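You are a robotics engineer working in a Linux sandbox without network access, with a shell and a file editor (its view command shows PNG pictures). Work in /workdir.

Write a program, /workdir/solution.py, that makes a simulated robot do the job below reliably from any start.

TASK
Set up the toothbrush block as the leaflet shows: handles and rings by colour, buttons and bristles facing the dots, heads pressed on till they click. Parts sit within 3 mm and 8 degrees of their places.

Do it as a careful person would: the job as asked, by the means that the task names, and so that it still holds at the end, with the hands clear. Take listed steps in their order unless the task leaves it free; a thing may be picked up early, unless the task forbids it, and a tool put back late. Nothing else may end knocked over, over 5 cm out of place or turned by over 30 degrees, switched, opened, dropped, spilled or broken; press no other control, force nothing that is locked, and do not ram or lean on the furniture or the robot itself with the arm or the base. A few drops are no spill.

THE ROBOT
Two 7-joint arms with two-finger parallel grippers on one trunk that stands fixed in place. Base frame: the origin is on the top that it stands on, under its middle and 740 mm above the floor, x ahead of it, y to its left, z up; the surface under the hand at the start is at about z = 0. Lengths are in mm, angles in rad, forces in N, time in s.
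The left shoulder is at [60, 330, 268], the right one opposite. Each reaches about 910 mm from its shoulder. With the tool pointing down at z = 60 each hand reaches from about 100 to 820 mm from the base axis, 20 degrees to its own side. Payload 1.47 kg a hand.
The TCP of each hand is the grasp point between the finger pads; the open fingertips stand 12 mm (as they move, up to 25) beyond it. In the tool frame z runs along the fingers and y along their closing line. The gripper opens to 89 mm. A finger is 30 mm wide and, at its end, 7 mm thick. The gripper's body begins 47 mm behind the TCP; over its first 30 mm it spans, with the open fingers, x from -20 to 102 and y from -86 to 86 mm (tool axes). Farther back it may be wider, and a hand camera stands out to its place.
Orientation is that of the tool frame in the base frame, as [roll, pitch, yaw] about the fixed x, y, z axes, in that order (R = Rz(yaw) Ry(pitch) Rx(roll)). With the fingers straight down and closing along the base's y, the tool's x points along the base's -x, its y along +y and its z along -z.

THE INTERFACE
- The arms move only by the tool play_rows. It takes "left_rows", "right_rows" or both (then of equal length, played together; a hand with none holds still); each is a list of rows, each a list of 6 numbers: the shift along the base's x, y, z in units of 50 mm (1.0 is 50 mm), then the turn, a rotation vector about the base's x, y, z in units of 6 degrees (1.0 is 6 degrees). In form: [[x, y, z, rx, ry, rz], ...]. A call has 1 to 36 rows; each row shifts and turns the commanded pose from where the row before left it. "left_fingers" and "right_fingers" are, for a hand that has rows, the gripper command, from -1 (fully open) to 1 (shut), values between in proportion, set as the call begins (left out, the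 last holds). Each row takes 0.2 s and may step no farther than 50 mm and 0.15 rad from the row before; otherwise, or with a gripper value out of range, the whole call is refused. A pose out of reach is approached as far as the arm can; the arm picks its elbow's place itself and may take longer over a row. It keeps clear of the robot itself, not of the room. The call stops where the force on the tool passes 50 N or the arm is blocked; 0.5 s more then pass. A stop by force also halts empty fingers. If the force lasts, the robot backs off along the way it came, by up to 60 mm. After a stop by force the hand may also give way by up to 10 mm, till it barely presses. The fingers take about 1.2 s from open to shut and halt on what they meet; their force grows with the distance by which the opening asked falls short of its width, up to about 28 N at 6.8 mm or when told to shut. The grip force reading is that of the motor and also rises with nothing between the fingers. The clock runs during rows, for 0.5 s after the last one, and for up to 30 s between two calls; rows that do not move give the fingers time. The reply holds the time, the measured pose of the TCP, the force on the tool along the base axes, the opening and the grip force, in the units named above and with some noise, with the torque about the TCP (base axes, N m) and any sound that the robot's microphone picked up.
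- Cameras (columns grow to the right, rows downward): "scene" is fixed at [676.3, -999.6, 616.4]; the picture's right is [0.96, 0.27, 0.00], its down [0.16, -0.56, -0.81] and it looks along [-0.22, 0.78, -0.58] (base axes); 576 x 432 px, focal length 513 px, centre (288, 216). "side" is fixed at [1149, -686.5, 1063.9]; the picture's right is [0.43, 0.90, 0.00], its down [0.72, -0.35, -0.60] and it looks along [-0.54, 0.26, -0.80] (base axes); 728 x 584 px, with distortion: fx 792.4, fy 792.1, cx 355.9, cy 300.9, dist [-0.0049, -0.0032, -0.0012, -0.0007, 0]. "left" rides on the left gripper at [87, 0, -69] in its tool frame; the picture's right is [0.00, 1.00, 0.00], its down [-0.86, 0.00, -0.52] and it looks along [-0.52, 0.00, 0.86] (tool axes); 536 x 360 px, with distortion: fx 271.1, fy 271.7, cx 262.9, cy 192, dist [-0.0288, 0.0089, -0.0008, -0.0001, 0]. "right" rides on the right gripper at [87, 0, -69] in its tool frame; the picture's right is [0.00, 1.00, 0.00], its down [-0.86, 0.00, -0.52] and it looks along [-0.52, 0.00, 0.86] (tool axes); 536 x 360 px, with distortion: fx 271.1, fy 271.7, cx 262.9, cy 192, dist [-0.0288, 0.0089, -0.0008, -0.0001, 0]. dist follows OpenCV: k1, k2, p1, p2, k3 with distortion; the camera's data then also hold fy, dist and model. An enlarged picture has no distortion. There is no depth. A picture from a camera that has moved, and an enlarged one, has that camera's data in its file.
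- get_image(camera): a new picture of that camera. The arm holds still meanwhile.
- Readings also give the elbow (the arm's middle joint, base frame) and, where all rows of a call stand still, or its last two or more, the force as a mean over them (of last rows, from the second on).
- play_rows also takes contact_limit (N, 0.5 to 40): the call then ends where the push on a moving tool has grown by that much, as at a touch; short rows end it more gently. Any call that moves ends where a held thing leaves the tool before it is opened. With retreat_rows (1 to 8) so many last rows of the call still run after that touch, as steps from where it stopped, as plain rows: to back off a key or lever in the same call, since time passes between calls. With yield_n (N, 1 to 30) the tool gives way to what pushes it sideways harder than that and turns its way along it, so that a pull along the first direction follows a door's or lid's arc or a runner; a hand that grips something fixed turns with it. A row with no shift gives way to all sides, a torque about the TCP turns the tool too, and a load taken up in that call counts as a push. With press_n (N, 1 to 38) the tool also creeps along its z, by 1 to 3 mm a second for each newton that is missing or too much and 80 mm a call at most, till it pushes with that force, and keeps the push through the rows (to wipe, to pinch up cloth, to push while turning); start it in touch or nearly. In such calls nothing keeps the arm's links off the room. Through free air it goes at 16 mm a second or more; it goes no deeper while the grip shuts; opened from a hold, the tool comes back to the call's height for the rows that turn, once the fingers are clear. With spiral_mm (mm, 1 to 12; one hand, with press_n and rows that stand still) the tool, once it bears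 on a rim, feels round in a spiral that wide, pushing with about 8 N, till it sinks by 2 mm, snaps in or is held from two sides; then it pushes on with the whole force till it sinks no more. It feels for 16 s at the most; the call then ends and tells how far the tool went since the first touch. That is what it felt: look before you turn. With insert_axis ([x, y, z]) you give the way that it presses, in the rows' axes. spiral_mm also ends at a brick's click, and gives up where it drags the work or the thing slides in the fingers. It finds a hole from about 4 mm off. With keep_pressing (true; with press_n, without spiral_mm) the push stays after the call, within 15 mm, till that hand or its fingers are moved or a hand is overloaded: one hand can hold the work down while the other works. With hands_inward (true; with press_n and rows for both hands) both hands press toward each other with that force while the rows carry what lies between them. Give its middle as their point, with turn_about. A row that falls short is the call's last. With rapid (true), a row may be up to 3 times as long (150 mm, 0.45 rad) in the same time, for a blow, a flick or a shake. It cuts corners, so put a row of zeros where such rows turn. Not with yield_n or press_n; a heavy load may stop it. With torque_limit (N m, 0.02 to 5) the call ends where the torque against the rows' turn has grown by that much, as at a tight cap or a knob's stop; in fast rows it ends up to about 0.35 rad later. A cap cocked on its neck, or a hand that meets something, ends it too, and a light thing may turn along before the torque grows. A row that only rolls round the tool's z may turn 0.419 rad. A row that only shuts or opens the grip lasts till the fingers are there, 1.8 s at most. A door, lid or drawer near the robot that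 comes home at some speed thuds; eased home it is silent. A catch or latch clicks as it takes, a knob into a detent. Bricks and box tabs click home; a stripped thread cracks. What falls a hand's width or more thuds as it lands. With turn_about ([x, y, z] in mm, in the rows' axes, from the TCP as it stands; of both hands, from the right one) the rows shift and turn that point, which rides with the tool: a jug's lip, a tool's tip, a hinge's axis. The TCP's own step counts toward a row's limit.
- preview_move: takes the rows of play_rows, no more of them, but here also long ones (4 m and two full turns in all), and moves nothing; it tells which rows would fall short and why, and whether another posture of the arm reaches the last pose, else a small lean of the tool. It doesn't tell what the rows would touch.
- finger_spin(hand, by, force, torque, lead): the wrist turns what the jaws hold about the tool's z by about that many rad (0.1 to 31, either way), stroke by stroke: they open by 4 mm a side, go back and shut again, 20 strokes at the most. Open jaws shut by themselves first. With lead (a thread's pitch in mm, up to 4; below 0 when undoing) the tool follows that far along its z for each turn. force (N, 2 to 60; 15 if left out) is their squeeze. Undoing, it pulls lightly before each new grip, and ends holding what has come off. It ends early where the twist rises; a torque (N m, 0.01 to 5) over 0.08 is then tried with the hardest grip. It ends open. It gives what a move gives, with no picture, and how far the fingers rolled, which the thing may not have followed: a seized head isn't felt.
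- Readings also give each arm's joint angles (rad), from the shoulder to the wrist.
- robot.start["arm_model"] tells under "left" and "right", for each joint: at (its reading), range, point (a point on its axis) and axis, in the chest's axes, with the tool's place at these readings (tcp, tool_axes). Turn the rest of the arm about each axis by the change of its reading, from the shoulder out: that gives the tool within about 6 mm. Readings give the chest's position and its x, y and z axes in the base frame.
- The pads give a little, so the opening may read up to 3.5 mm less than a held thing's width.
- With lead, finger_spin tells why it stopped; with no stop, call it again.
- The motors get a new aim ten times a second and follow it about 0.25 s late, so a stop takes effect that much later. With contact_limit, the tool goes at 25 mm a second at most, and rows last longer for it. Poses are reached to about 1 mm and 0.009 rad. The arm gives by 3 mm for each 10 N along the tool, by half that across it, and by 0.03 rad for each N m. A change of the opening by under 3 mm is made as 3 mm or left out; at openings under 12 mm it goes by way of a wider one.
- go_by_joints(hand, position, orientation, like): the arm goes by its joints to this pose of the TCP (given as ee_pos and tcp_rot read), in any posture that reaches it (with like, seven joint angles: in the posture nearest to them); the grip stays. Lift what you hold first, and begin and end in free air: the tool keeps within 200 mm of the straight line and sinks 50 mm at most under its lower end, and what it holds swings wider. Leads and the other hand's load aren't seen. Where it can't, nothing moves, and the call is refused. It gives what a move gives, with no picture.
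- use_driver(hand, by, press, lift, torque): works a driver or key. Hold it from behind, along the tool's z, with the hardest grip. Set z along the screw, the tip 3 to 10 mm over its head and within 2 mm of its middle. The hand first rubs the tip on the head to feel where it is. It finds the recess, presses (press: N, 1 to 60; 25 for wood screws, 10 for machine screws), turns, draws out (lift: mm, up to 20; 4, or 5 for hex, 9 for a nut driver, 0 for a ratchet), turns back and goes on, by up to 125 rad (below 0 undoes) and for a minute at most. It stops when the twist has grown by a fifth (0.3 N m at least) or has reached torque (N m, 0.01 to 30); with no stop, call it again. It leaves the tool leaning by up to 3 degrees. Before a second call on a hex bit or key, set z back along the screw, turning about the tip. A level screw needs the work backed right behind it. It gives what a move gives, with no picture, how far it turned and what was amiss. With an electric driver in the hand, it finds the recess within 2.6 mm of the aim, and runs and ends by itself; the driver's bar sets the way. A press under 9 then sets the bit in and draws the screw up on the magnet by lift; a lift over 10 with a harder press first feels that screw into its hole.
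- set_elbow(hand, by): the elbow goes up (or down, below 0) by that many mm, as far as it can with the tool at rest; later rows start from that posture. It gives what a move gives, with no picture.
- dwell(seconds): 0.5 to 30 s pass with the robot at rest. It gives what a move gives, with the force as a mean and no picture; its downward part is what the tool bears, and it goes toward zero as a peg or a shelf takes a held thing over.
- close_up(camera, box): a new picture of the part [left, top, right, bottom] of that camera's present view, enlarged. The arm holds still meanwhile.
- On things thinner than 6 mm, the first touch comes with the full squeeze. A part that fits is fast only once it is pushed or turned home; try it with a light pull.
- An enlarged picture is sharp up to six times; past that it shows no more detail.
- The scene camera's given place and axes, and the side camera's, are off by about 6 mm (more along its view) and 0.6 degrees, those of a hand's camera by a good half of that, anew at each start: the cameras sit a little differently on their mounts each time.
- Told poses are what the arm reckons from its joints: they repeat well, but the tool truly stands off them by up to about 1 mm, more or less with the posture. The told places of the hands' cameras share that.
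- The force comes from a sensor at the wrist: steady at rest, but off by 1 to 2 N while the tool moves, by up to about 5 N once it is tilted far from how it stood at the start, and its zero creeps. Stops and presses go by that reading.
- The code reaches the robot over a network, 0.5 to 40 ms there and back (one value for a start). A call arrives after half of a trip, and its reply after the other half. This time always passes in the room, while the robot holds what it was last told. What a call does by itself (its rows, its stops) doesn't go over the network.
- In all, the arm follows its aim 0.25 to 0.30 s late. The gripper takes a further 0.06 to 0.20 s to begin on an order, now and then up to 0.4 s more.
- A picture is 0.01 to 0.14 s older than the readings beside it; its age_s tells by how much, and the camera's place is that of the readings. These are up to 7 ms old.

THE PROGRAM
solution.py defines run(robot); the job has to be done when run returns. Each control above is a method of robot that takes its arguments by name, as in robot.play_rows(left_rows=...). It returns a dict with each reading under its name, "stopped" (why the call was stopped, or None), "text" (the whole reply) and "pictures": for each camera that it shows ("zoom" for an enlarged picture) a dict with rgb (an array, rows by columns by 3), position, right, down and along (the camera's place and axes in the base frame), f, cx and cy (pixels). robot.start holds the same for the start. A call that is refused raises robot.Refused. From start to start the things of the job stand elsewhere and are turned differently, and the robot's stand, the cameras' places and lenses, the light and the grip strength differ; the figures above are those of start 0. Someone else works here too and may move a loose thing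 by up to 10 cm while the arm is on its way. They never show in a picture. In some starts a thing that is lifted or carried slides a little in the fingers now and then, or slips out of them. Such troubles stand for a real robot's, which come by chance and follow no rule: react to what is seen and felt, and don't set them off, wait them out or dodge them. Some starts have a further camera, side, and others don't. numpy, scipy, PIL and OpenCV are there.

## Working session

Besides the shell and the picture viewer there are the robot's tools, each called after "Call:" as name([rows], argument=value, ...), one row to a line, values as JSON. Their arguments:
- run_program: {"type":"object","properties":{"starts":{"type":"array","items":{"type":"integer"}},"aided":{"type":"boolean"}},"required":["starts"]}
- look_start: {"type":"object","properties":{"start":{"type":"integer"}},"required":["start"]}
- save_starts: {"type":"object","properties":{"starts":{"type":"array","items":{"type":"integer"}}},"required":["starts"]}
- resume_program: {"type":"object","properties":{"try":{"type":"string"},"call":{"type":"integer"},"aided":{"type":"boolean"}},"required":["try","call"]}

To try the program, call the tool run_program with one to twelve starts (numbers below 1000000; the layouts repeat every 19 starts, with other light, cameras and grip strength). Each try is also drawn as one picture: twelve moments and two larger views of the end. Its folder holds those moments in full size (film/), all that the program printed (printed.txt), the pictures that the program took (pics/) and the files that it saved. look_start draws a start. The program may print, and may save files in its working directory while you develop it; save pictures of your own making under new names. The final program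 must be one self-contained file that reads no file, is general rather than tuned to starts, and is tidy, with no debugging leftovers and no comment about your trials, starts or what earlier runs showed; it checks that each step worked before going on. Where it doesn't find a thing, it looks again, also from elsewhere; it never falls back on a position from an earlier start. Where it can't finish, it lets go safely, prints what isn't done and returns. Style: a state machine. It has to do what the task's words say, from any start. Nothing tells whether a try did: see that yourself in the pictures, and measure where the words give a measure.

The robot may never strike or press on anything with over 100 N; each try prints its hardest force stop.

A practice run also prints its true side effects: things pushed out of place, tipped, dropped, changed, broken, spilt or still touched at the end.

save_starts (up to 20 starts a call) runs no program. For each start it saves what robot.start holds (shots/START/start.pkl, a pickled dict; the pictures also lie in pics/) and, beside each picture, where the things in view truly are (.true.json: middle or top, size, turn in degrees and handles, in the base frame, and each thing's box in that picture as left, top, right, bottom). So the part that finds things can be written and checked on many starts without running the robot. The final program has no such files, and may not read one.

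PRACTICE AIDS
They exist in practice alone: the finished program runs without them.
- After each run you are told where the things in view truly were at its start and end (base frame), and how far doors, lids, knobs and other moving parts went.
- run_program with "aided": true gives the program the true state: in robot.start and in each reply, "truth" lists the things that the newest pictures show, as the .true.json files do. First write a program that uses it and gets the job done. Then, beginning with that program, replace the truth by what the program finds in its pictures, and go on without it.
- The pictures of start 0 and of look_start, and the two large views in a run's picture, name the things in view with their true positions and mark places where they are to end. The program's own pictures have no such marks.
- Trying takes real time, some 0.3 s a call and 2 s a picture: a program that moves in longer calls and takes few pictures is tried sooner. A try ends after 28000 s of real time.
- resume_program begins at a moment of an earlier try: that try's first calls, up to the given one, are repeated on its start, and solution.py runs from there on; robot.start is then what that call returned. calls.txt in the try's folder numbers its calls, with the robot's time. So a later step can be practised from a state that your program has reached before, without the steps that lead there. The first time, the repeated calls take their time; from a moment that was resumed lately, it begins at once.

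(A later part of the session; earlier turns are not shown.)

View /workdir/pics/m.png

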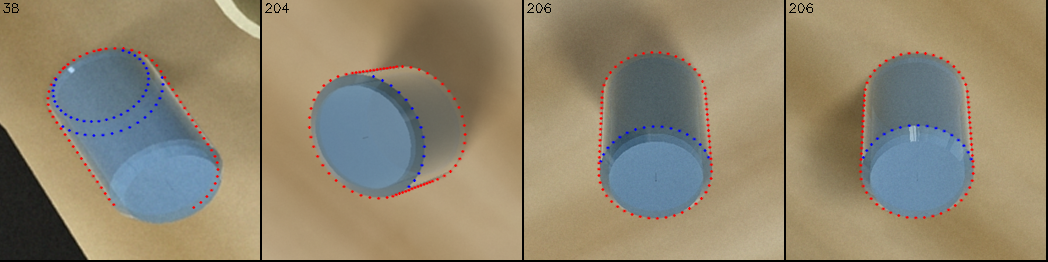

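```bash
cd /workdir && cat build.sh && wc -l src/*.py && cat src/a_head.py src/b_shapes.py
```

```text
cd /workdir; cat src/[a-y]_*.py $1 > solution.py; python3 -c "import solution"
  160 src/a_head.py
  274 src/b_shapes.py
  369 src/c_vision.py
  238 src/d_motion.py
  218 src/e_eyes.py
  163 src/f_plan.py
  333 src/g_job.py
 1755 total
"""Sets up the toothbrush block: handles, rings, heads, covers, tube and beaker, in that order.

Lengths are in mm, angles in rad, poses are 4 x 4 matrices in the base frame.  A part's own frame
has its origin in the middle of its foot, z along its axis and -y toward its button or bristles.
"""
import enum
import functools
import itertools
import time
from dataclasses import dataclass, replace

import cv2
import numpy as np
from scipy.linalg import block_diag
from scipy.optimize import least_squares
from scipy.sparse.csgraph import dijkstra
from scipy.spatial.transform import Rotation

HANDS = ("left", "right")
DEG = np.pi / 180
UP = np.array([0.0, 0.0, 1.0])


class Setback(Exception):
    """A step did not work and has to be taken up afresh."""


class Lost(Setback):
    """A thing is not where it was thought to be."""

    def __init__(self, thing):
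        super().__init__(f"the {thing.name} is not where it was expected")
        self.thing = thing


# --------------------------------------------------------------------------- poses

def frame(shift=(0, 0, 0), turn=(0, 0, 0)):
    pose = np.eye(4)
    pose[:3, :3] = cv2.Rodrigues(np.array(turn, float))[0]
    pose[:3, 3] = shift
    return pose


def upright(x, y, z=0.0, yaw=0.0):
    return frame((x, y, z), (0, 0, yaw))


def inverse(pose):
    return np.linalg.inv(pose)


def apply(pose, points):
    return np.asarray(points, float) @ pose[:3, :3].T + pose[:3, 3]


def shifted(pose, by):
    moved = np.array(pose)
    moved[..., :3, 3] += by
    return moved


def raised(pose, by):
    return shifted(pose, by * UP)


def spun(pose, by):
    return pose @ frame(turn=by * UP)


def turn_between(start, end):
    """The rotation vector, in base axes, that turns one pose's axes into the other's."""
    return Rotation.from_matrix(end[..., :3, :3] @ np.swapaxes(start[..., :3, :3], -1, -2)).as_rotvec()


def yaw_of(pose):
    return np.arctan2(pose[1, 0] - pose[0, 1], pose[0, 0] + pose[1, 1])


def azimuth_of(vectors):
    return np.arctan2(vectors[..., 1], vectors[..., 0])


def tilt_of(pose):
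    return np.arccos(np.clip(pose[2, 2], -1, 1))


def wrapped(angle, period=2 * np.pi):
    return (angle + period / 2) % period - period / 2


def length(vectors):
    return np.linalg.norm(vectors, axis=-1)


def unit(vectors):
    return vectors / np.maximum(length(vectors), 1e-9)[..., None]


def tool_down(azimuth, lean=0.0):
    """Fingers down with the camera toward the azimuth; a lean above 0 raises the camera's side."""
    return frame(turn=(0, 0, azimuth)) @ frame(turn=(np.pi, 0, 0)) @ frame(turn=(0, lean, 0))


# --------------------------------------------------------------------------- kinematics

class Chain:
    """One arm's kinematics, for many postures at once."""

    def __init__(self, model, chest):
        self.zero = np.array(model["at"])
        self.low, self.high = np.array(model["range"]).T
        self.points = apply(chest, model["point"])
        self.axes = unit(np.array(model["axis"]) @ chest[:3, :3].T)
        self.cross = np.array([np.cross(np.eye(3), axis) for axis in self.axes])
        tool = frame(model["tcp"], Rotation.from_matrix(np.array(model["tool_axes"]).T).as_rotvec())
        self.tool = chest @ tool
        self.shoulder = self.points[1]

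    def forward(self, joints):
        """Tool poses, joint places and joint axes for postures (n, 7)."""
        angles = np.atleast_2d(joints) - self.zero
        link = np.tile(np.eye(4), (len(angles), 1, 1))
        step = link.copy()
        points, axes = [], []
        for point, axis, cross, angle in zip(self.points, self.axes, self.cross, angles.T[:, :, None, None]):
            points.append(link[:, :3, :3] @ point + link[:, :3, 3])
            axes.append(link[:, :3, :3] @ axis)
            step[:, :3, :3] = np.eye(3) + np.sin(angle) * cross + (1 - np.cos(angle)) * (cross @ cross)
            step[:, :3, 3] = point - step[:, :3, :3] @ point
            link = link @ step
        return link @ self.tool, np.stack(points, 1), np.stack(axes, 1)

    def elbow_up(self, poses):
        """Rough postures with the elbow up, to start the solver from."""
        way = poses[:, :3, 3] - 247 * poses[:, :3, 2] - self.shoulder
        joints = np.tile([0.0, 0.0, 0.0, 1.9, 0.0, np.pi - 1.9, 0.0], (len(poses), 1))
        joints[:, 0] = np.arctan2(way[:, 1], way[:, 0]) * np.sign(self.axes[0, 2])
        tools, _, axes = self.forward(joints)
        joints[:, 6] = np.sum(turn_between(tools, poses) * axes[:, 6], axis=1)
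        return joints

    def solve(self, poses, seed=None):
        """Postures for tool poses (n, 4, 4), and which of them are sound and clear of the joints' ends."""
        joints = self.elbow_up(poses) if seed is None else np.array(np.broadcast_to(seed, (len(poses), 7)))
        free = [0, 1, 3, 4, 5, 6]
        unsolved = np.arange(len(poses))
        for _ in range(25):
            tools, points, axes = self.forward(joints[unsolved])
            miss = np.hstack([(poses[unsolved, :3, 3] - tools[:, :3, 3]) / 300, turn_between(tools, poses[unsolved])])
            slope = np.concatenate([np.cross(axes, tools[:, None, :3, 3] - points) / 300, axes], 2)[:, free]
            step = np.linalg.solve(slope @ slope.transpose(0, 2, 1) + 1e-3 * np.eye(6), slope @ miss[..., None])[..., 0]
            joints[unsolved[:, None], free] += step / np.maximum(1, 2.5 * np.abs(step).max(1))[:, None]
            unsolved = unsolved[length(miss) > 2e-3]
            if not len(unsolved):
                break
        joints[:, ::2] = wrapped(joints[:, ::2])
        sound = np.all((joints > self.low + 0.1) & (joints < self.high - 0.1), axis=1)
        sound[unsolved] = False
        return joints, sound


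# --------------------------------------------------------------------------- shapes

@dataclass
class Solid:
    """A box, or a cylinder about its own z, swollen by a pad."""
    pose: np.ndarray
    half: tuple
    round: bool = False
    pad: float = 0.0

    def at(self, pose):
        return Solid(pose @ self.pose, self.half, self.round, self.pad)

    def local(self, points):
        return (points - self.pose[:3, 3]) @ self.pose[:3, :3]

    def distance(self, points):
        x, y, z = np.moveaxis(np.abs(self.local(points)), -1, 0)
        if self.round:
            x, y = np.hypot(x, y), np.zeros_like(y)
        over = np.array([x - self.half[0], y - self.half[1], z - self.half[2]])
        return np.sqrt((np.maximum(over, 0) ** 2).sum(0)) + np.minimum(over.max(0), 0) - self.pad

    def hides(self, eyes, points):
        """Whether the sight lines from eyes to points pass through the solid's box."""
        start, end = self.local(eyes), self.local(points)
        half = (np.array(self.half) + 0.8 * self.pad) * ((0.85, 0.85, 1) if self.round else 1)
        first, second = (-half - start) / (end - start + 1e-9), (half - start) / (end - start + 1e-9)
        return np.maximum(np.minimum(first, second).max(-1), 0) < np.minimum(np.maximum(first, second).min(-1), 0.995)


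def box(xs, ys, zs):
    spans = np.array([xs, ys, zs], float)
    return Solid(frame(spans.mean(1)), tuple(np.abs(spans[:, 1] - spans[:, 0]) / 2))


def post(radius, low, high, x=0.0, y=0.0):
    return Solid(frame((x, y, (low + high) / 2)), (radius, radius, (high - low) / 2), True)


def circle(radius, z, count, x=0.0, y=0.0):
    angles = (np.arange(count) + 0.5) * 2 * np.pi / count
    return np.column_stack([x + radius * np.cos(angles), y + radius * np.sin(angles), np.full(count, z)])


def polygon(corners, z, step):
    corners = np.array([(x, y, z) for x, y in corners], float)
    return np.vstack([np.linspace(a, b, round(length(b - a) / step), endpoint=False)
                      for a, b in zip(corners, np.roll(corners, -1, 0))])


def rectangle(xs, ys, z, step):
    return polygon([(xs[0], ys[0]), (xs[1], ys[0]), (xs[1], ys[1]), (xs[0], ys[1])], z, step)


class Patch:
    """A flat patch on a thing's face, given by its border counterclockwise.

    An edge is four vectors: its middle, its way, and the normals of the two faces that meet in it.
    The paint names what sets the inside off from its surroundings in a picture.
    """

    def __init__(self, paint, border, pose=np.eye(4)):
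        start, end, normal = apply(pose, border), apply(pose, np.roll(border, -1, 0)), pose[:3, 2]
        outward = 0.01 * unit(np.cross(end - start, normal))
        self.paint = paint
        self.edges = np.stack([(start + end) / 2, end - start, outward + normal, outward - normal], 1)


class Body:
    """A stack of round or oval sections (z, radius in x[, radius in y]) about the z of a pose."""

    def __init__(self, paint, sections, pose=np.eye(4), sides=40, bore=0.0):
        self.paint, self.to_own, self.bore = paint, inverse(pose), bore
        self.sections = rows = np.array([(row[1], row[-1], row[0]) for row in sections], float)
        ends = rows[[0, -1]] * (0.01, 0.01, 1)
        between = [np.linspace(a, b, 1 + int(length(b - a) / 2.5), endpoint=False) for a, b in zip(rows, rows[1:])]
        net = apply(pose, np.vstack([ends[:1], *between, rows[-1:], ends[1:]])[:, None] * circle(1, 1, sides))
        after = np.roll(net, -1, 1)
        faces = unit(np.cross(after[1:] - net[:-1], net[1:] - after[:-1]))
        around = np.stack([(net + after)[1:-1] / 2, (after - net)[1:-1], faces[:-1], faces[1:]], 2)
        along = np.stack([(net[1:] + net[:-1]) / 2, net[1:] - net[:-1], faces, np.roll(faces, 1, 1)], 2)[1:-1]
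        self.edges = np.vstack([around.reshape(-1, 4, 3), along.reshape(-1, 4, 3)])

    def encloses(self, points):
        x, y, z = np.moveaxis(apply(self.to_own, points), -1, 0)
        a, b = (np.maximum(np.interp(z, self.sections[:, 2], self.sections[:, i], 0, 0) - 0.1, 1e-6) for i in (0, 1))
        return ((x / a) ** 2 + (y / b) ** 2 < 1) & (np.hypot(x, y) >= self.bore)


@dataclass
class Hold:
    """A way to take a part: a point of its axis lies between the pads."""
    height: float       # of that point
    width: float        # of the part there
    depth: float        # from the fingertips to that point
    offset: float = 0   # of that point along the tool's x
    side: float = None  # the one azimuth, with its opposite, that the tool's x may have
    play: float = 9     # by which the fingers stand wider than the part on their way to it

    @property
    def opening(self):
        return self.width + self.play

    def grips(self, azimuths, lean):
        """Tool poses in the part's frame."""
        back = frame((-self.offset, 0, self.depth - fingertips(self.width)))
        return np.array([raised(tool_down(azimuth, lean), self.height) @ back for azimuth in azimuths])


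@dataclass(eq=False)
class Kind:
    """A sort of thing: its shape, its looks, and where the fingers take it."""
    solids: list
    pieces: list
    mark: tuple = ()        # a paint, and a point that always shows it
    grain: float = 4.0      # the step of a search for it
    period: float = 0.0     # the turn about its axis after which it looks the same; 0 for any
    holds: tuple = ()       # the best one first
    lead: float = 0.0       # the way it goes down into or over its seat

    def __post_init__(self):
        self.edges = np.vstack([piece.edges for piece in self.pieces])
        self.owners = np.repeat(np.arange(len(self.pieces)), [len(piece.edges) for piece in self.pieces])
        self.flat = np.array([isinstance(piece, Patch) for piece in self.pieces])[self.owners]
        self.sharp = np.sum(self.edges[:, 2] * self.edges[:, 3], 1) < 0.8
        self.height = self.edges[:, 0, 2].max()
        self.radius = length(self.edges[:, 0, :2]).max()
        diagonals = np.array(list(itertools.product((-1, 1), repeat=3)))
        self.corners = self.edges[(self.edges[:, 0] @ diagonals.T).argmax(0), 0]

    def showing(self, eye):
        """The edges that show from an eye in the thing's frame, and which of them bound its outline."""
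        facing = np.einsum("ij,ikj->ki", unit(eye - self.edges[:, 0]), self.edges[:, 2:])
        bounding = np.where(self.flat, facing[0] > 0.2, facing[0] * facing[1] < 0)
        chosen = np.flatnonzero(bounding | self.sharp & (facing.min(0) > 0.1))
        middles = self.edges[chosen, :1]
        rays = middles + np.geomspace(0.6, 160, 40)[:, None] * unit(eye - middles)
        for piece in self.pieces:
            if isinstance(piece, Body):
                clear = ~piece.encloses(rays).any(1)
                chosen, rays = chosen[clear], rays[clear]
        return chosen, bounding[chosen]

    def balls(self):
        """Spheres (x, y, z, radius) that fill the thing roughly."""
        rows = []
        for solid in self.solids:
            radius, reach = solid.half[0], max(solid.half[2] - solid.half[0], 0)
            heights = np.linspace(-reach, reach, 2 + int(reach / 5))
            rows += [(*(solid.pose[:3, 3] + z * UP), radius) for z in heights]
        return np.array(rows)


HOLES = {"teal": (-98, 14.2), "pink": (-36, 14.2), "tube": (22, 15.7), "beaker": (88, 28.0)}    # x and radius
BLOCK_TOP, HOLE_FLOOR, RACK_TOP = 30.0, 7.0, 10.0
FRONT = frame(turn=(np.pi / 2, 0, 0))                           # z toward a part's front
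SHEET = frame((0, -96, 3), (62 * DEG, 0, 0))                    # the leaflet's face, y up the page
FULL_TURN = 2 * np.pi

BLOCK = Kind([box((-128, 128), (-42, 42), (0, BLOCK_TOP))],
             [Patch("grey", rectangle((-128, 128), (-42, 42), BLOCK_TOP, 6)),
              *(Patch("dark", circle(radius, BLOCK_TOP, 36, x)) for x, radius in HOLES.values()),
              *(Patch(colour, circle(6, BLOCK_TOP, 24, HOLES[colour][0], -28)) for colour in ("teal", "pink"))],
             mark=("grey", (-7, 0, BLOCK_TOP)), grain=6, period=FULL_TURN)
RACK = Kind([box((-25, 175), (-25, 25), (0, RACK_TOP))] + [post(5, 0, 26, x) for x in (0, 50, 100, 150)],
            [Patch("light", rectangle((-25, 175), (-25, 25), RACK_TOP, 4))], period=FULL_TURN)
LEAFLET = Kind([box((-220, 220), (-8, 305), (-130, 8)).at(SHEET)],
               [Patch("cool", rectangle((-210, 210), (0, 299), 0, 25), SHEET),
                Patch("dark", rectangle((8, 191), (16, 77), 0, 5), SHEET),
                Patch("light", circle(19, 0, 20, 162, 46), SHEET),
                Patch("dark", polygon([(-195, 219), (-118, 202), (-106, 220), (-180, 236)], 0, 6), SHEET)],
               mark=("grey", apply(SHEET, (52, 62, 0))), grain=8, period=FULL_TURN)
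BUTTON = Body("plain", [(13.15, 4.95), (14.1, 4.55)], raised(FRONT, 88), 24)
HANDLE = Kind([post(13.5, 0, 132), post(4, 132, 158)],
              [Body("own", [(0, 12.2), (1.6, 13.5), (50, 13.55), (80, 13.4), (100, 13.1), (118, 12.2), (132, 10.4)]),
               Body("plain", [(132, 4.55), (137.5, 4.55)], sides=12),
               Body("plain", [(137.5, 2.2), (156, 2.2), (158, 1.2)], sides=10), BUTTON],
              mark=("own", (0, 0, 115)), period=FULL_TURN, lead=23,
              holds=[Hold(100, 26.5, 10), Hold(108, 26, 10), Hold(85, 27, 8, 6), Hold(85, 27, 8, -6)])
RING = Kind([post(10, 0, 6)],
            [Body("own", [(0, 9.3), (0.7, 10), (5.3, 10), (6, 9.3)], bore=6.2),
             Patch("dark", circle(4.9, 5.2, 24)), Patch("dark", circle(4.9, 0.8, 24)[::-1])],
            mark=("own", (7, 0, 6)), grain=2.5, lead=26,
            holds=[Hold(3, 20, 5), Hold(3, 20, 1.7),
                   *(Hold(4.3, 20, 1.7, offset, play=5) for offset in (6, -6, 10, -10, 12, -12))])
HEAD = Kind([post(7.5, 0, 55), post(9, 55, 69, y=-3)],
            [Body("cool", [(0, 7.3), (12, 7.4), (41, 3.5), (56, 3.0)], sides=32),
             Body("cool", [(-2.6, 6.5), (2.6, 6.5)], raised(FRONT, 62.2), 28),
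             *(Body(paint, [(2.6, 1.4), (9.6, 1.4)], spun(raised(FRONT, 62.2), i * np.pi / 4) @ frame((4.25, 0, 0)), 6)
               for i, paint in enumerate(["cool", "blue"] * 4))],
            mark=("cool", (0, 0, 62)), grain=3, period=FULL_TURN,
            holds=[Hold(9, 15, 5), Hold(20, 14, 3.5, 10), Hold(20, 14, 3.5, -10), Hold(35, 12, 5)], lead=7)
COVER = Kind([post(13.5, 0, 36)], [Body("cool", [(0, 13.25), (33.5, 13.25), (36, 11)])],
             mark=("blue", (0, 0, 30)), holds=[Hold(22, 27, 9), Hold(22, 27, 8, 6), Hold(22, 27, 8, -6)], lead=34)
TUBE = Kind([post(15, 0, 40), box((-19.5, 19.5), (-13, 13), (40, 85)), box((-23, 23), (-7, 7), (85, 130))],
            [Body("green", [(0, 13), (22, 13.1), (36, 14.2, 12.8)]),
             Body("cool", [(36, 14.2, 12.8), (54, 16, 11.8), (109, 21.2, 3.9)]),
             Body("green", [(109, 21.2, 3.9), (130, 23, 0.6)])],
            mark=("green", (0, 0, 122)), period=np.pi, lead=23,
            holds=[Hold(100, 12, 10, side=0), *(Hold(119, 7, 10, offset, side=0) for offset in (0, 12, -12)),
                   *(Hold(62, 33, 6, offset, side=np.pi / 2, play=21) for offset in (8, -8))])
BEAKER = Kind([post(29.5, 0, 85)],
              [Body("any", [(0, 26.5), (85, 29.6)], sides=48), Patch("dark", circle(27.1, 85, 72))],
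              mark=("any", (0, 0, 85)), grain=3, holds=[Hold(78, 59, 12), Hold(62, 58, 12), Hold(40, 56, 10)], lead=23)


@dataclass(eq=False)
class Thing:
    name: str
    kind: Kind
    colour: str = ""
    base: "Thing" = None        # what it goes in or on
    seat: np.ndarray = None     # its place in the frame of that
    pose: np.ndarray = None     # None while it is not known
    last_seen: np.ndarray = None
    maybe_seated: bool = False  # of one that is lost: its seat is the first place to look at
    done: bool = False
    clicked: bool = False
    attempts: int = 0

    def solids(self):
        return [] if self.pose is None else [solid.at(self.pose) for solid in self.kind.solids]

    def paint(self, name):
        return PAINTS.index(self.colour if name == "own" else name)

    def lowest(self, pose):
        return apply(pose, self.kind.edges[::3, 0])[:, 2].min()

    def goal(self):
        return self.base.pose @ self.seat

    def corners(self):
        return apply(self.pose, self.kind.corners)

    def middle(self):
        return apply(self.pose, UP * self.kind.height / 2)


# --------------------------------------------------------------------------- the robot's own shape

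FULL_OPENING, PALM = 89.0, 46.5
LENS = frame((86.73, 0.3, -69), (0, -0.5443, 0)) @ frame(turn=(0, 0, np.pi / 2))     # a hand's camera in its tool frame
POLE = [post(56, 0, 42), post(46, 42, 80), box((-120, 78), (-28, 28), (79, 102)), post(22, 100, 120, -85),
        post(20, 0, 900).at(frame((0, 0, 95), (0, -0.2, 0)))]
BODY_BALLS = np.array(
    [(x, y, -59, 12.5) for x in (-10, 4, 18) for y in range(-40, 41, 16)]
    + [(3, y, -85, 32) for y in (-22, 0, 22)] + [(0, y, -118, 37) for y in (-17, 17)]
    + [(-43, y, z, 17) for y in (-8, 8) for z in (-93, -109)]
    + [(93, 0, -83, 23), (50, 0, -115, 12), (65, 0, -105, 12), (78, 0, -95, 12)]
    + [(0, 0, z, 52) for z in (-170, -215, -255)])


def fingertips(opening):
    """How far the fingertips stand beyond the TCP."""
    return np.sqrt(55 ** 2 - (opening / 2 - 9) ** 2) - 30


def finger_balls(opening):
    y, z = opening / 2, fingertips(opening)
    one = np.array([(x, y + 3.5, z - back, 3.5) for x in (-12.5, -6, 0, 6, 12.5) for back in (3.5, 9)]
                   + [(x, y + 7, z - back, 7) for x in (-9, 0, 9) for back in (17, 27, 37)]
                   + [(x, y + 11.5, z - 47, 8.5) for x in (-7, 7)]
                   + [(0, y + 20, z - 55, 11), (0, y + 28, z - 62, 11), (0, y + 41, z - 72, 12)])
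    return np.vstack([one, one * (1, -1, 1, 1)])


def finger_solids(opening):
    y, z = opening / 2, fingertips(opening)
    spans = (((0, 7.5), (z - 10, z + 0.5)), ((0, 15), (z - 41, z - 10)), ((3, 50), (z - 75, z - 41)))
    return [box((-16.5, 16.5), side * (y + np.array(ys)), zs) for side in (-1, 1) for ys, zs in spans]
```

```bash
cd /workdir && cat src/c_vision.py
```

```text
# --------------------------------------------------------------------------- pictures

PAINTS = ("teal", "pink", "green", "blue", "grey", "cool", "plain", "dark", "light", "any")


def ramp(values, none, full):
    return np.clip((values - none) / (full - none), 0, 1)


class View:
    """A picture without distortion, with its camera's pose and the solids of the hand that shows in it."""

    def __init__(self, picture, mount=np.eye(4), opening=None):
        self.rgb = np.ascontiguousarray(picture["rgb"])
        self.focus = np.array([picture["f"], picture.get("fy", picture["f"])])
        self.centre = np.array([picture["cx"], picture["cy"]]) - 0.5
        self.size = np.array(self.rgb.shape[1::-1])
        if "dist" in picture:
            matrix = np.vstack([np.column_stack([np.diag(self.focus), self.centre]), UP])
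            maps = cv2.initUndistortRectifyMap(matrix, np.array(picture["dist"], float), None, matrix,
                                               self.size.tolist(), cv2.CV_32FC1)
            self.rgb = cv2.remap(self.rgb, *maps, cv2.INTER_LINEAR, borderMode=cv2.BORDER_REPLICATE)
        axes = np.column_stack([picture[axis] for axis in ("right", "down", "along")])
        self.told = frame(picture["position"], Rotation.from_matrix(axes).as_rotvec())
        self.pose = self.told @ mount
        self.tool = self.told @ inverse(LENS)
        self.fingers = [] if opening is None else [solid.at(self.tool) for solid in finger_solids(opening)]

    @property
    def eye(self):
        return self.pose[:3, 3]

    def project(self, points):
        seen = (points - self.eye) @ self.pose[:3, :3]
        return self.centre + self.focus * seen[..., :2] / np.maximum(seen[..., 2:], 1)

    def scale(self, point):
        """Pixels a millimetre."""
        return self.focus[0] / max((point - self.eye) @ self.pose[:3, 2], 30)

    def frames(self, pixels, border=3):
        return np.all((pixels > border) & (pixels < self.size - 1 - border), axis=-1)

    def sees(self, points, blockers=()):
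        seen = self.frames(self.project(points))
        for solid in [*self.fingers, *blockers]:
            seen &= ~solid.hides(self.eye, points)
        return seen

    def in_front(self, blockers, point, radius):
        """Those of the solids that stand near the sight line to a point."""
        line = np.linspace(self.eye, point, 24)
        return [solid for solid in blockers if solid.distance(line).min() < radius + 15]

    def tones(self):
        return cv2.GaussianBlur(np.log(self.rgb.astype(np.float32) + 25), (0, 0), 0.8)

    def paints(self):
        """One map for each of PAINTS; a step of 1 is a clear one, and above 0.5 a pixel may have that paint."""
        red, green, blue = np.moveaxis(np.log(cv2.GaussianBlur(self.rgb.astype(np.float32), (0, 0), 0.7) + 8), 2, 0)
        redder, yellower, warmth, light = red - green, green - blue, red - blue, (red + green + blue) / 3
        darker = (cv2.blur(light, (91, 91)) - light) / 0.3
        return np.dstack([
            ramp(-redder, -0.05, 0.3) * ramp(yellower + 0.5 * redder, 0.4, 0.15) * ramp(yellower, -0.1, -0.02),
            ramp(redder - yellower, 0.1, 0.3),
            ramp(-redder, 0.03, 0.2) * ramp(yellower + 0.35 * redder, -0.03, 0.06),
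            ramp(-warmth, -0.14, 0.1) * ramp(redder, -0.6, -0.4),
            ramp(np.abs(warmth - 0.05), 0.4, 0.2) * ramp(np.percentile(red[::4, ::4], 75) - red, 0.1, 0.35),
            (0.48 - np.clip(warmth, -0.3, 0.8)) / 0.3,
            -np.abs(redder) / 0.3,
            0.5 + darker,
            0.5 - darker,
            light / 0.3]).astype(np.float32)

    def spots(self, pixels):
        """Rows and columns of the pixels nearest to these places."""
        places = np.clip(np.rint(pixels), 0, self.size - 1).astype(int)
        return places[..., 1], places[..., 0]


class Outline:
    """The edges of a thing that a view would show if it had a given pose."""

    def __init__(self, thing, pose, view, blockers=None, most=400):
        kind = thing.kind
        chosen, bounding = kind.showing(apply(inverse(pose), view.eye))
        points = apply(pose, kind.edges[chosen, 0])
        kept = np.arange(len(chosen)) if blockers is None else np.flatnonzero(view.sees(points, blockers))
        self.share = len(kept) / max(len(chosen), 1)
        kept = kept[np.linspace(0, len(kept) - 1, min(most, len(kept))).astype(int)]
        edges = kind.edges[chosen[kept]] @ pose[:3, :3].T
        self.view, self.points, self.bounding = view, points[kept], bounding[kept]
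        self.owners = kind.owners[chosen[kept]]
        self.paints = np.array([thing.paint(piece.paint) for piece in kind.pieces])[self.owners]
        self.scale = view.scale(apply(pose, UP * kind.height / 2))
        self.pixels = view.project(self.points)
        across = unit(view.project(self.points + 0.1 * edges[:, 1]) - self.pixels)[:, ::-1] * (1, -1)
        outward = view.project(self.points + 0.1 * (edges[:, 2] + edges[:, 3])) - self.pixels
        self.normals = across * np.where(np.sum(across * outward, 1) < 0, -1, 1)[:, None]

    def slopes(self, ways, pivot):
        """Pixels that each edge moves along its normal when the thing moves in each of the ways."""
        moves = ways[:, None, :3] + np.cross(ways[:, None, 3:], self.points - pivot)
        return 100 * np.sum((self.view.project(self.points + 0.01 * moves) - self.pixels) * self.normals, 2).T

    def support(self, slack, shifts=np.zeros((1, 3))):
        """How well the picture bears out each edge (-1 to 1) within a slack in mm, for each shift of the thing."""
        view, reach = self.view, self.normals * max(1.6, slack * self.scale)
        pixels = view.project(self.points + shifts[:, None])
        inside, outside = view.spots(pixels - reach), view.spots(pixels + reach)
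        painted = np.clip(view.paints[(*inside, self.paints)] - view.paints[(*outside, self.paints)], -1, 1)
        painted = np.where(self.paints == PAINTS.index("any"), np.abs(painted), painted)
        contrast = np.minimum(np.abs(view.tones[inside] - view.tones[outside]).sum(-1) / 0.4, 1)
        return np.where(self.bounding, 0.75 * painted + 0.25 * contrast, 0.4 * contrast) * view.frames(pixels)

    def offsets(self, slack):
        """Pixels along each edge's normal to the nearest clear step in the picture, and how clear that is."""
        if not len(self.points):
            return np.zeros((2, 0))
        reach = max(2.0, slack * self.scale)
        steps = np.arange(-np.ceil(reach) - 2, np.ceil(reach) + 2.1, 0.5)
        places = (self.pixels[:, None] + steps[:, None] * self.normals[:, None]).astype(np.float32)
        along = (self.normals[:, None, ::-1] * (1.5, -1.5)).astype(np.float32)
        tones = sum(cv2.remap(self.view.tones, places + side * along, None, cv2.INTER_LINEAR,
                              borderMode=cv2.BORDER_REPLICATE) for side in (-1, 0, 1)) / 3
        slope = length(tones[:, 4:] - tones[:, :-4]) / 2
        before, here, after, steps = slope[:, :-2], slope[:, 1:-1], slope[:, 2:], steps[3:-3]
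        paint = self.view.paints[(*self.view.spots(places), self.paints[:, None])]
        fitting = 1 + 2 * self.bounding[:, None] * np.clip(paint[:, :-6] - paint[:, 6:], 0, 1)
        worth = ((here >= before) & (here > after)) * fitting * np.sqrt(here) * np.exp(-0.7 * (steps / reach) ** 2)
        best = np.arange(len(worth)), worth.argmax(1)
        fine = 0.25 * (after[best] - before[best]) / np.maximum(2 * here[best] - before[best] - after[best], 1e-6)
        return steps[best[1]] + np.clip(fine, -0.5, 0.5), ramp(here[best], 0.012, 0.05) * (worth[best] > 0)

    def hits(self):
        """How well each edge lies on one of the picture (0 to 1)."""
        offsets, clear = self.offsets(0.6)
        return clear * (np.abs(offsets) < max(1.0, 0.35 * self.scale))


# --------------------------------------------------------------------------- fitting shapes to pictures

@dataclass
class Fit:
    pose: np.ndarray
    sharp: float    # the share of the outline that lies on edges of the picture
    painted: float  # how well the colours agree
    share: float    # the share of the outline that is in sight
    evidence: float  # the count of edges that speak for the pose, less those against it

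    @property
    def worth(self):
        return self.sharp + self.painted


def freedom(shifts, turns=()):
    """Ways in which a pose may be off, as rows of shift and turn, each as long as that error is likely to be."""
    return np.array([(*shift, 0, 0, 0) for shift in shifts] + [(0, 0, 0, *turn) for turn in turns], float)


ON_TABLE = freedom([(10, 0, 0), (0, 10, 0), (0, 0, 0.3)], [(0, 0, 0.1)])
TIPPING = freedom([(10, 0, 0), (0, 10, 0), (0, 0, 0.3)], 0.1 * np.eye(3))
ANY_WAY = freedom(10 * np.eye(3), 0.15 * np.eye(3))


def nudged(pose, change, pivot):
    return frame(pivot + change[:3], change[3:]) @ frame(-pivot) @ pose


def grid(reach, step):
    """Level shifts that fill a square."""
    counts = np.arange(-round(reach / step), round(reach / step) + 1) * step
    return np.array([(x, y, 0.0) for x in counts for y in counts])


def outlines(thing, pose, views, blockers, most=400, biases=None):
    """A thing's outline in each view.  A bias is the shift by which one view disagrees with the others."""
    middle, radius = apply(pose, UP * thing.kind.height / 2), np.hypot(thing.kind.height / 2, thing.kind.radius)
    return [Outline(thing, shifted(pose, bias), view, view.in_front(blockers, middle, radius), most)
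            for view, bias in zip(views, np.zeros((len(views), 3)) if biases is None else biases)]


def slide(thing, pose, views, blockers, reach):
    """The best pose among level shifts, from coarse to fine."""
    while reach > 1.2:
        step = max(reach / 7, 0.5)
        shifts = grid(reach, step)
        support = np.hstack([line.support(step, shifts) for line in outlines(thing, pose, views, blockers, 150)])
        worth = support.sum(1) / max(support.shape[1], 1) - 0.02 * length(shifts) / reach
        pose, reach = shifted(pose, shifts[worth.argmax()]), 1.5 * step
    return pose


def fit(thing, pose, views, blockers=(), ways=ON_TABLE, reach=8.0, slacks=(2, 1.4, 1, 0.7, 0.45, 0.3)):
    """The better of the fits from the pose that is expected and from the likeliest one within reach."""
    likeliest = slide(thing, pose, views, blockers, reach)
    starts = [likeliest] + [pose] * bool(length((likeliest - pose)[:3, 3]) > 1)
    return max((refine(thing, start, views, blockers, ways, slacks) for start in starts), key=lambda seen: seen.evidence)


def refine(thing, pose, views, blockers, ways, slacks):
    """Draws a thing's outline onto the edges in the views."""
    wobble = 0.25 * (len(views) > 1)
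    used = np.zeros(len(ways) + 3 * len(views))
    biases = used[len(ways):].reshape(-1, 3)
    for slack in slacks:
        lines = outlines(thing, pose, views, blockers, biases=wobble * biases)
        pivot = apply(pose, UP * thing.kind.height / 2)
        slopes = np.hstack([np.vstack([line.slopes(ways, pivot) for line in lines]),
                            block_diag(*(line.slopes(freedom(wobble * np.eye(3)), pivot) for line in lines))])
        offsets, clear = np.hstack([line.offsets(slack) for line in lines])
        spread = np.hstack([np.full(len(line.points), max(0.6, 0.3 * slack * line.scale)) for line in lines])
        change = np.zeros(len(used))
        for widen in (3, 2, 1, 1):
            weights = 0.15 * clear / (1 + ((offsets - slopes @ change) / (widen * spread)) ** 2) ** 2
            change = np.linalg.solve(slopes.T * weights @ slopes + np.eye(len(used)), slopes.T * weights @ offsets - used)
        used += change
        pose = nudged(pose, change[:len(ways)] @ ways, pivot)
    return judge(pose, outlines(thing, pose, views, blockers, biases=wobble * biases))


def judge(pose, lines):
    sharp = painted = count = 0
    for line in lines:
        sharp += line.hits() @ line.bounding
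        painted += np.maximum(line.support(1.0), line.support(2.6))[0] @ line.bounding
        count += line.bounding.sum()
    return Fit(pose, sharp / max(count, 12), painted / max(count, 12), max(line.share for line in lines),
               sharp + painted - 0.9 * count)


def fit_held(part, views, blockers, felt):
    """Fits a part between the pads.  It may have slid along its axis, unless its height has just been felt."""
    (ahead, across, _), axis = views[0].tool[:3, :3].T, part.pose[:3, 2]
    sliding = unit(np.cross(across, axis)) if felt else 3 * axis
    ways = freedom([sliding, across], [0.01 * across, 0.003 * ahead, 0.004 * axis])

    def agreement(seen):
        lines = outlines(part, seen.pose, views, blockers)
        telling = np.hstack([np.abs(line.slopes(ways[:1], 0)[:, 0]) / line.scale for line in lines])
        return (np.hstack([line.hits() for line in lines]) @ telling / max(telling.sum(), 1)
                - 0.01 * length((seen.pose - part.pose)[:3, 3]))

    slips = [slip for slip in range(-18, 7, 3) if abs(slip) <= (0 if felt else part.kind.height / 3)]
    return max((fit(part, shifted(part.pose, slip * axis), views, blockers, ways, 0) for slip in slips), key=agreement)


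def attitudes(kind, pose, leaning):
    """Poses of a part that a coarse look cannot tell from this one."""
    middle = apply(pose, UP * kind.height / 2)
    if kind is RING:
        tilts = range(18, 91, 18) if middle[2] < 2 * BLOCK_TOP else ()
        tips = [np.zeros(3)] + [tip for tilt in tilts for tip in circle(tilt * DEG, 0, 6 + tilt // 6)]
        return [frame(middle, tip) @ frame(-UP * kind.height / 2) for tip in tips]
    spins = [spun(pose, turn) for turn in np.arange(0, kind.period or DEG, 9 * DEG)]
    tips = circle(9 * DEG, 0, 8) @ pose[:3, :3].T if leaning else ()
    return spins + [nudged(pose, np.hstack([np.zeros(3), tip]), middle) for tip in tips]


def likely_attitudes(thing, pose, views, blockers, shifts, slack):
    """The first attitude and up to three unlike ones that the pictures bear out best, each with its best shift."""
    poses = np.array(attitudes(thing.kind, pose, leaning=len(views) > 1))
    counts = np.zeros((len(poses), len(shifts)))
    for row, turned in zip(counts, poses):
        for line in outlines(thing, turned, views, blockers):
            row += (line.support(slack, shifts) - 0.3) @ line.bounding
    chosen = []
    for index in np.argsort(-counts.max(1)):
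        if all(length(turn_between(poses[other], poses[index])) > 25 * DEG for other in chosen):
            chosen.append(index)
    return [shifted(poses[index], shifts[counts[index].argmax()]) for index in {0, *chosen[:3]}]


def recognise(thing, pose, views, blockers=(), ways=ON_TABLE, reach=10.0, expected=()):
    """Fits a part whose attitude is not yet known.  With several views, it may lie anywhere along the first one."""
    middle = apply(pose, UP * thing.kind.height / 2)
    blockers = [solid for solid in blockers if solid.distance(middle) > 0]
    wide = grid(reach, 2)
    if len(views) > 1:
        wide = np.vstack([grid(2, 2) + way * unit(middle - views[0].eye) for way in np.arange(-reach, reach + 1, 2)])
    fits = [fit(thing, start, views, blockers, ways, 4) for start in (pose, *expected)]
    for shifts, slack in ((wide, 2.0), (grid(1, 1), 1.0)):
        starts = likely_attitudes(thing, pose, views, blockers, shifts, slack)
        fits += [fit(thing, start, views, blockers, ways, 0) for start in starts]
        best = max(fits, key=lambda seen: seen.evidence)
        pose = best.pose
    return best


def find_button(handle, view, blockers):
    """How clearly and squarely one view shows a handle's button (up to 1), and the handle's pose turned to match."""
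    ways = freedom(5 * view.pose[:3, :2].T, [*(0.02 * np.eye(3)), 0.1 * handle.pose[:3, 2]])
    pose = fit(handle, handle.pose, [view], blockers, ways[:-1], 0).pose
    square = spun(pose, azimuth_of(apply(inverse(pose), view.eye)) + np.pi / 2)

    def clearness(askew):
        line, = outlines(handle, spun(square, askew), [view], blockers, 2000)
        rim = line.bounding & (line.owners == HANDLE.pieces.index(BUTTON))
        return line.support(1.2)[0] @ rim / max(rim.sum(), 16)

    askew = max(np.arange(-72, 73, 6) * DEG, key=clearness)
    pose = fit(handle, spun(square, askew), [view], blockers, ways, 0).pose
    return clearness(askew) * np.cos(askew), spun(handle.pose, yaw_of(inverse(handle.pose) @ pose))


def search(thing, view, stances, blockers=(), most=3):
    """The likeliest poses of a thing in a whole picture.  A stance is a pose at the origin that it may have.

    An outline counts for more the better it is borne out on all of its sides, and for less
    where a thing behind it may be what the picture shows.
    """
    kind, tile = thing.kind, 100.0
    cells = grid(tile / 2, kind.grain)
    tiles = grid(9 * tile, tile)
    tiles = tiles[(tiles[:, 0] >= -tile) & view.frames(view.project(tiles + UP * kind.height / 2), -60)]
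    marked = view.paints[..., thing.paint(kind.mark[0])] > 0.5
    found = []
    for middle in tiles:
        spots, backed = {}, {}
        for stance in stances:
            mark = apply(stance, kind.mark[1])
            if (height := round(mark[2])) not in spots:
                pixels = view.project(middle + cells + UP * height)
                spots[height] = shifts = cells[marked[view.spots(pixels)] & view.frames(pixels)]
                if len(shifts):
                    rays = middle + shifts + UP * height - view.eye
                    seen, free = view.sees(view.eye + [rays, rays * view.eye[2] / (view.eye[2] - height)], blockers)
                    spots[height], backed[height] = shifts[seen], ~free[seen]
            if len(shifts := spots[height]):
                pose = shifted(stance, middle - mark * (1, 1, 0))
                line = Outline(thing, pose, view, most=70)
                sides = np.maximum(line.normals @ circle(1, 0, 8)[:, :2].T, 0) ** 2 * line.bounding[:, None]
                support = line.support(0.8 * kind.grain, shifts) @ sides / np.maximum(sides.sum(0), 2)
                support = (support.mean(1) + support.min(1)) / 2 - 0.15 * backed[height]
                found.append((support.max(), shifted(pose, shifts[support.argmax()])))
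    best = []
    for support, pose in sorted(found, key=lambda entry: -entry[0]):
        ends = apply(pose, [kind.mark[1], (0, 0, 0)])
        if support > 0.22 and all(length(ends - apply(other, [kind.mark[1], (0, 0, 0)])).max() > 20 for _, other in best):
            best.append((support, pose))
            if len(best) == most:
                break
    return best


def standing(kind, height=0.0):
    step = min(2.2 * kind.grain / kind.radius, np.pi / 4) if kind.radius > 20 else FULL_TURN
    return [upright(0, 0, height, yaw) for yaw in np.arange(0, kind.period or 1e-3, step)]


def fallen(kind):
    """The stances of a part that lies on its side or stands on its head."""
    centred, resting = frame(-UP * kind.height / 2), kind.solids[0].half[0]
    ways = circle(np.pi / 2, 0, 8 + int(1.6 * kind.height / kind.grain))
    lying = [spun(frame(UP * resting, way) @ centred, azimuth_of(way)) for way in ways]
    return lying + [frame(UP * kind.height, (np.pi, 0, 0))] * (kind in (COVER, BEAKER))


def settled(thing, pose):
    """A measured pose without the slight tilt and height that are only noise."""
    middle, half = apply(pose, UP * thing.kind.height / 2), thing.kind.height / 2
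    if tilt_of(pose) > (9 if thing.kind is RING else 4) * DEG:
        return pose
    level = min((0, HOLE_FLOOR, RACK_TOP, BLOCK_TOP), key=lambda z: abs(middle[2] - half - z))
    return upright(*middle[:2], level if abs(middle[2] - half - level) < 2.5 else middle[2] - half, yaw_of(pose))
```

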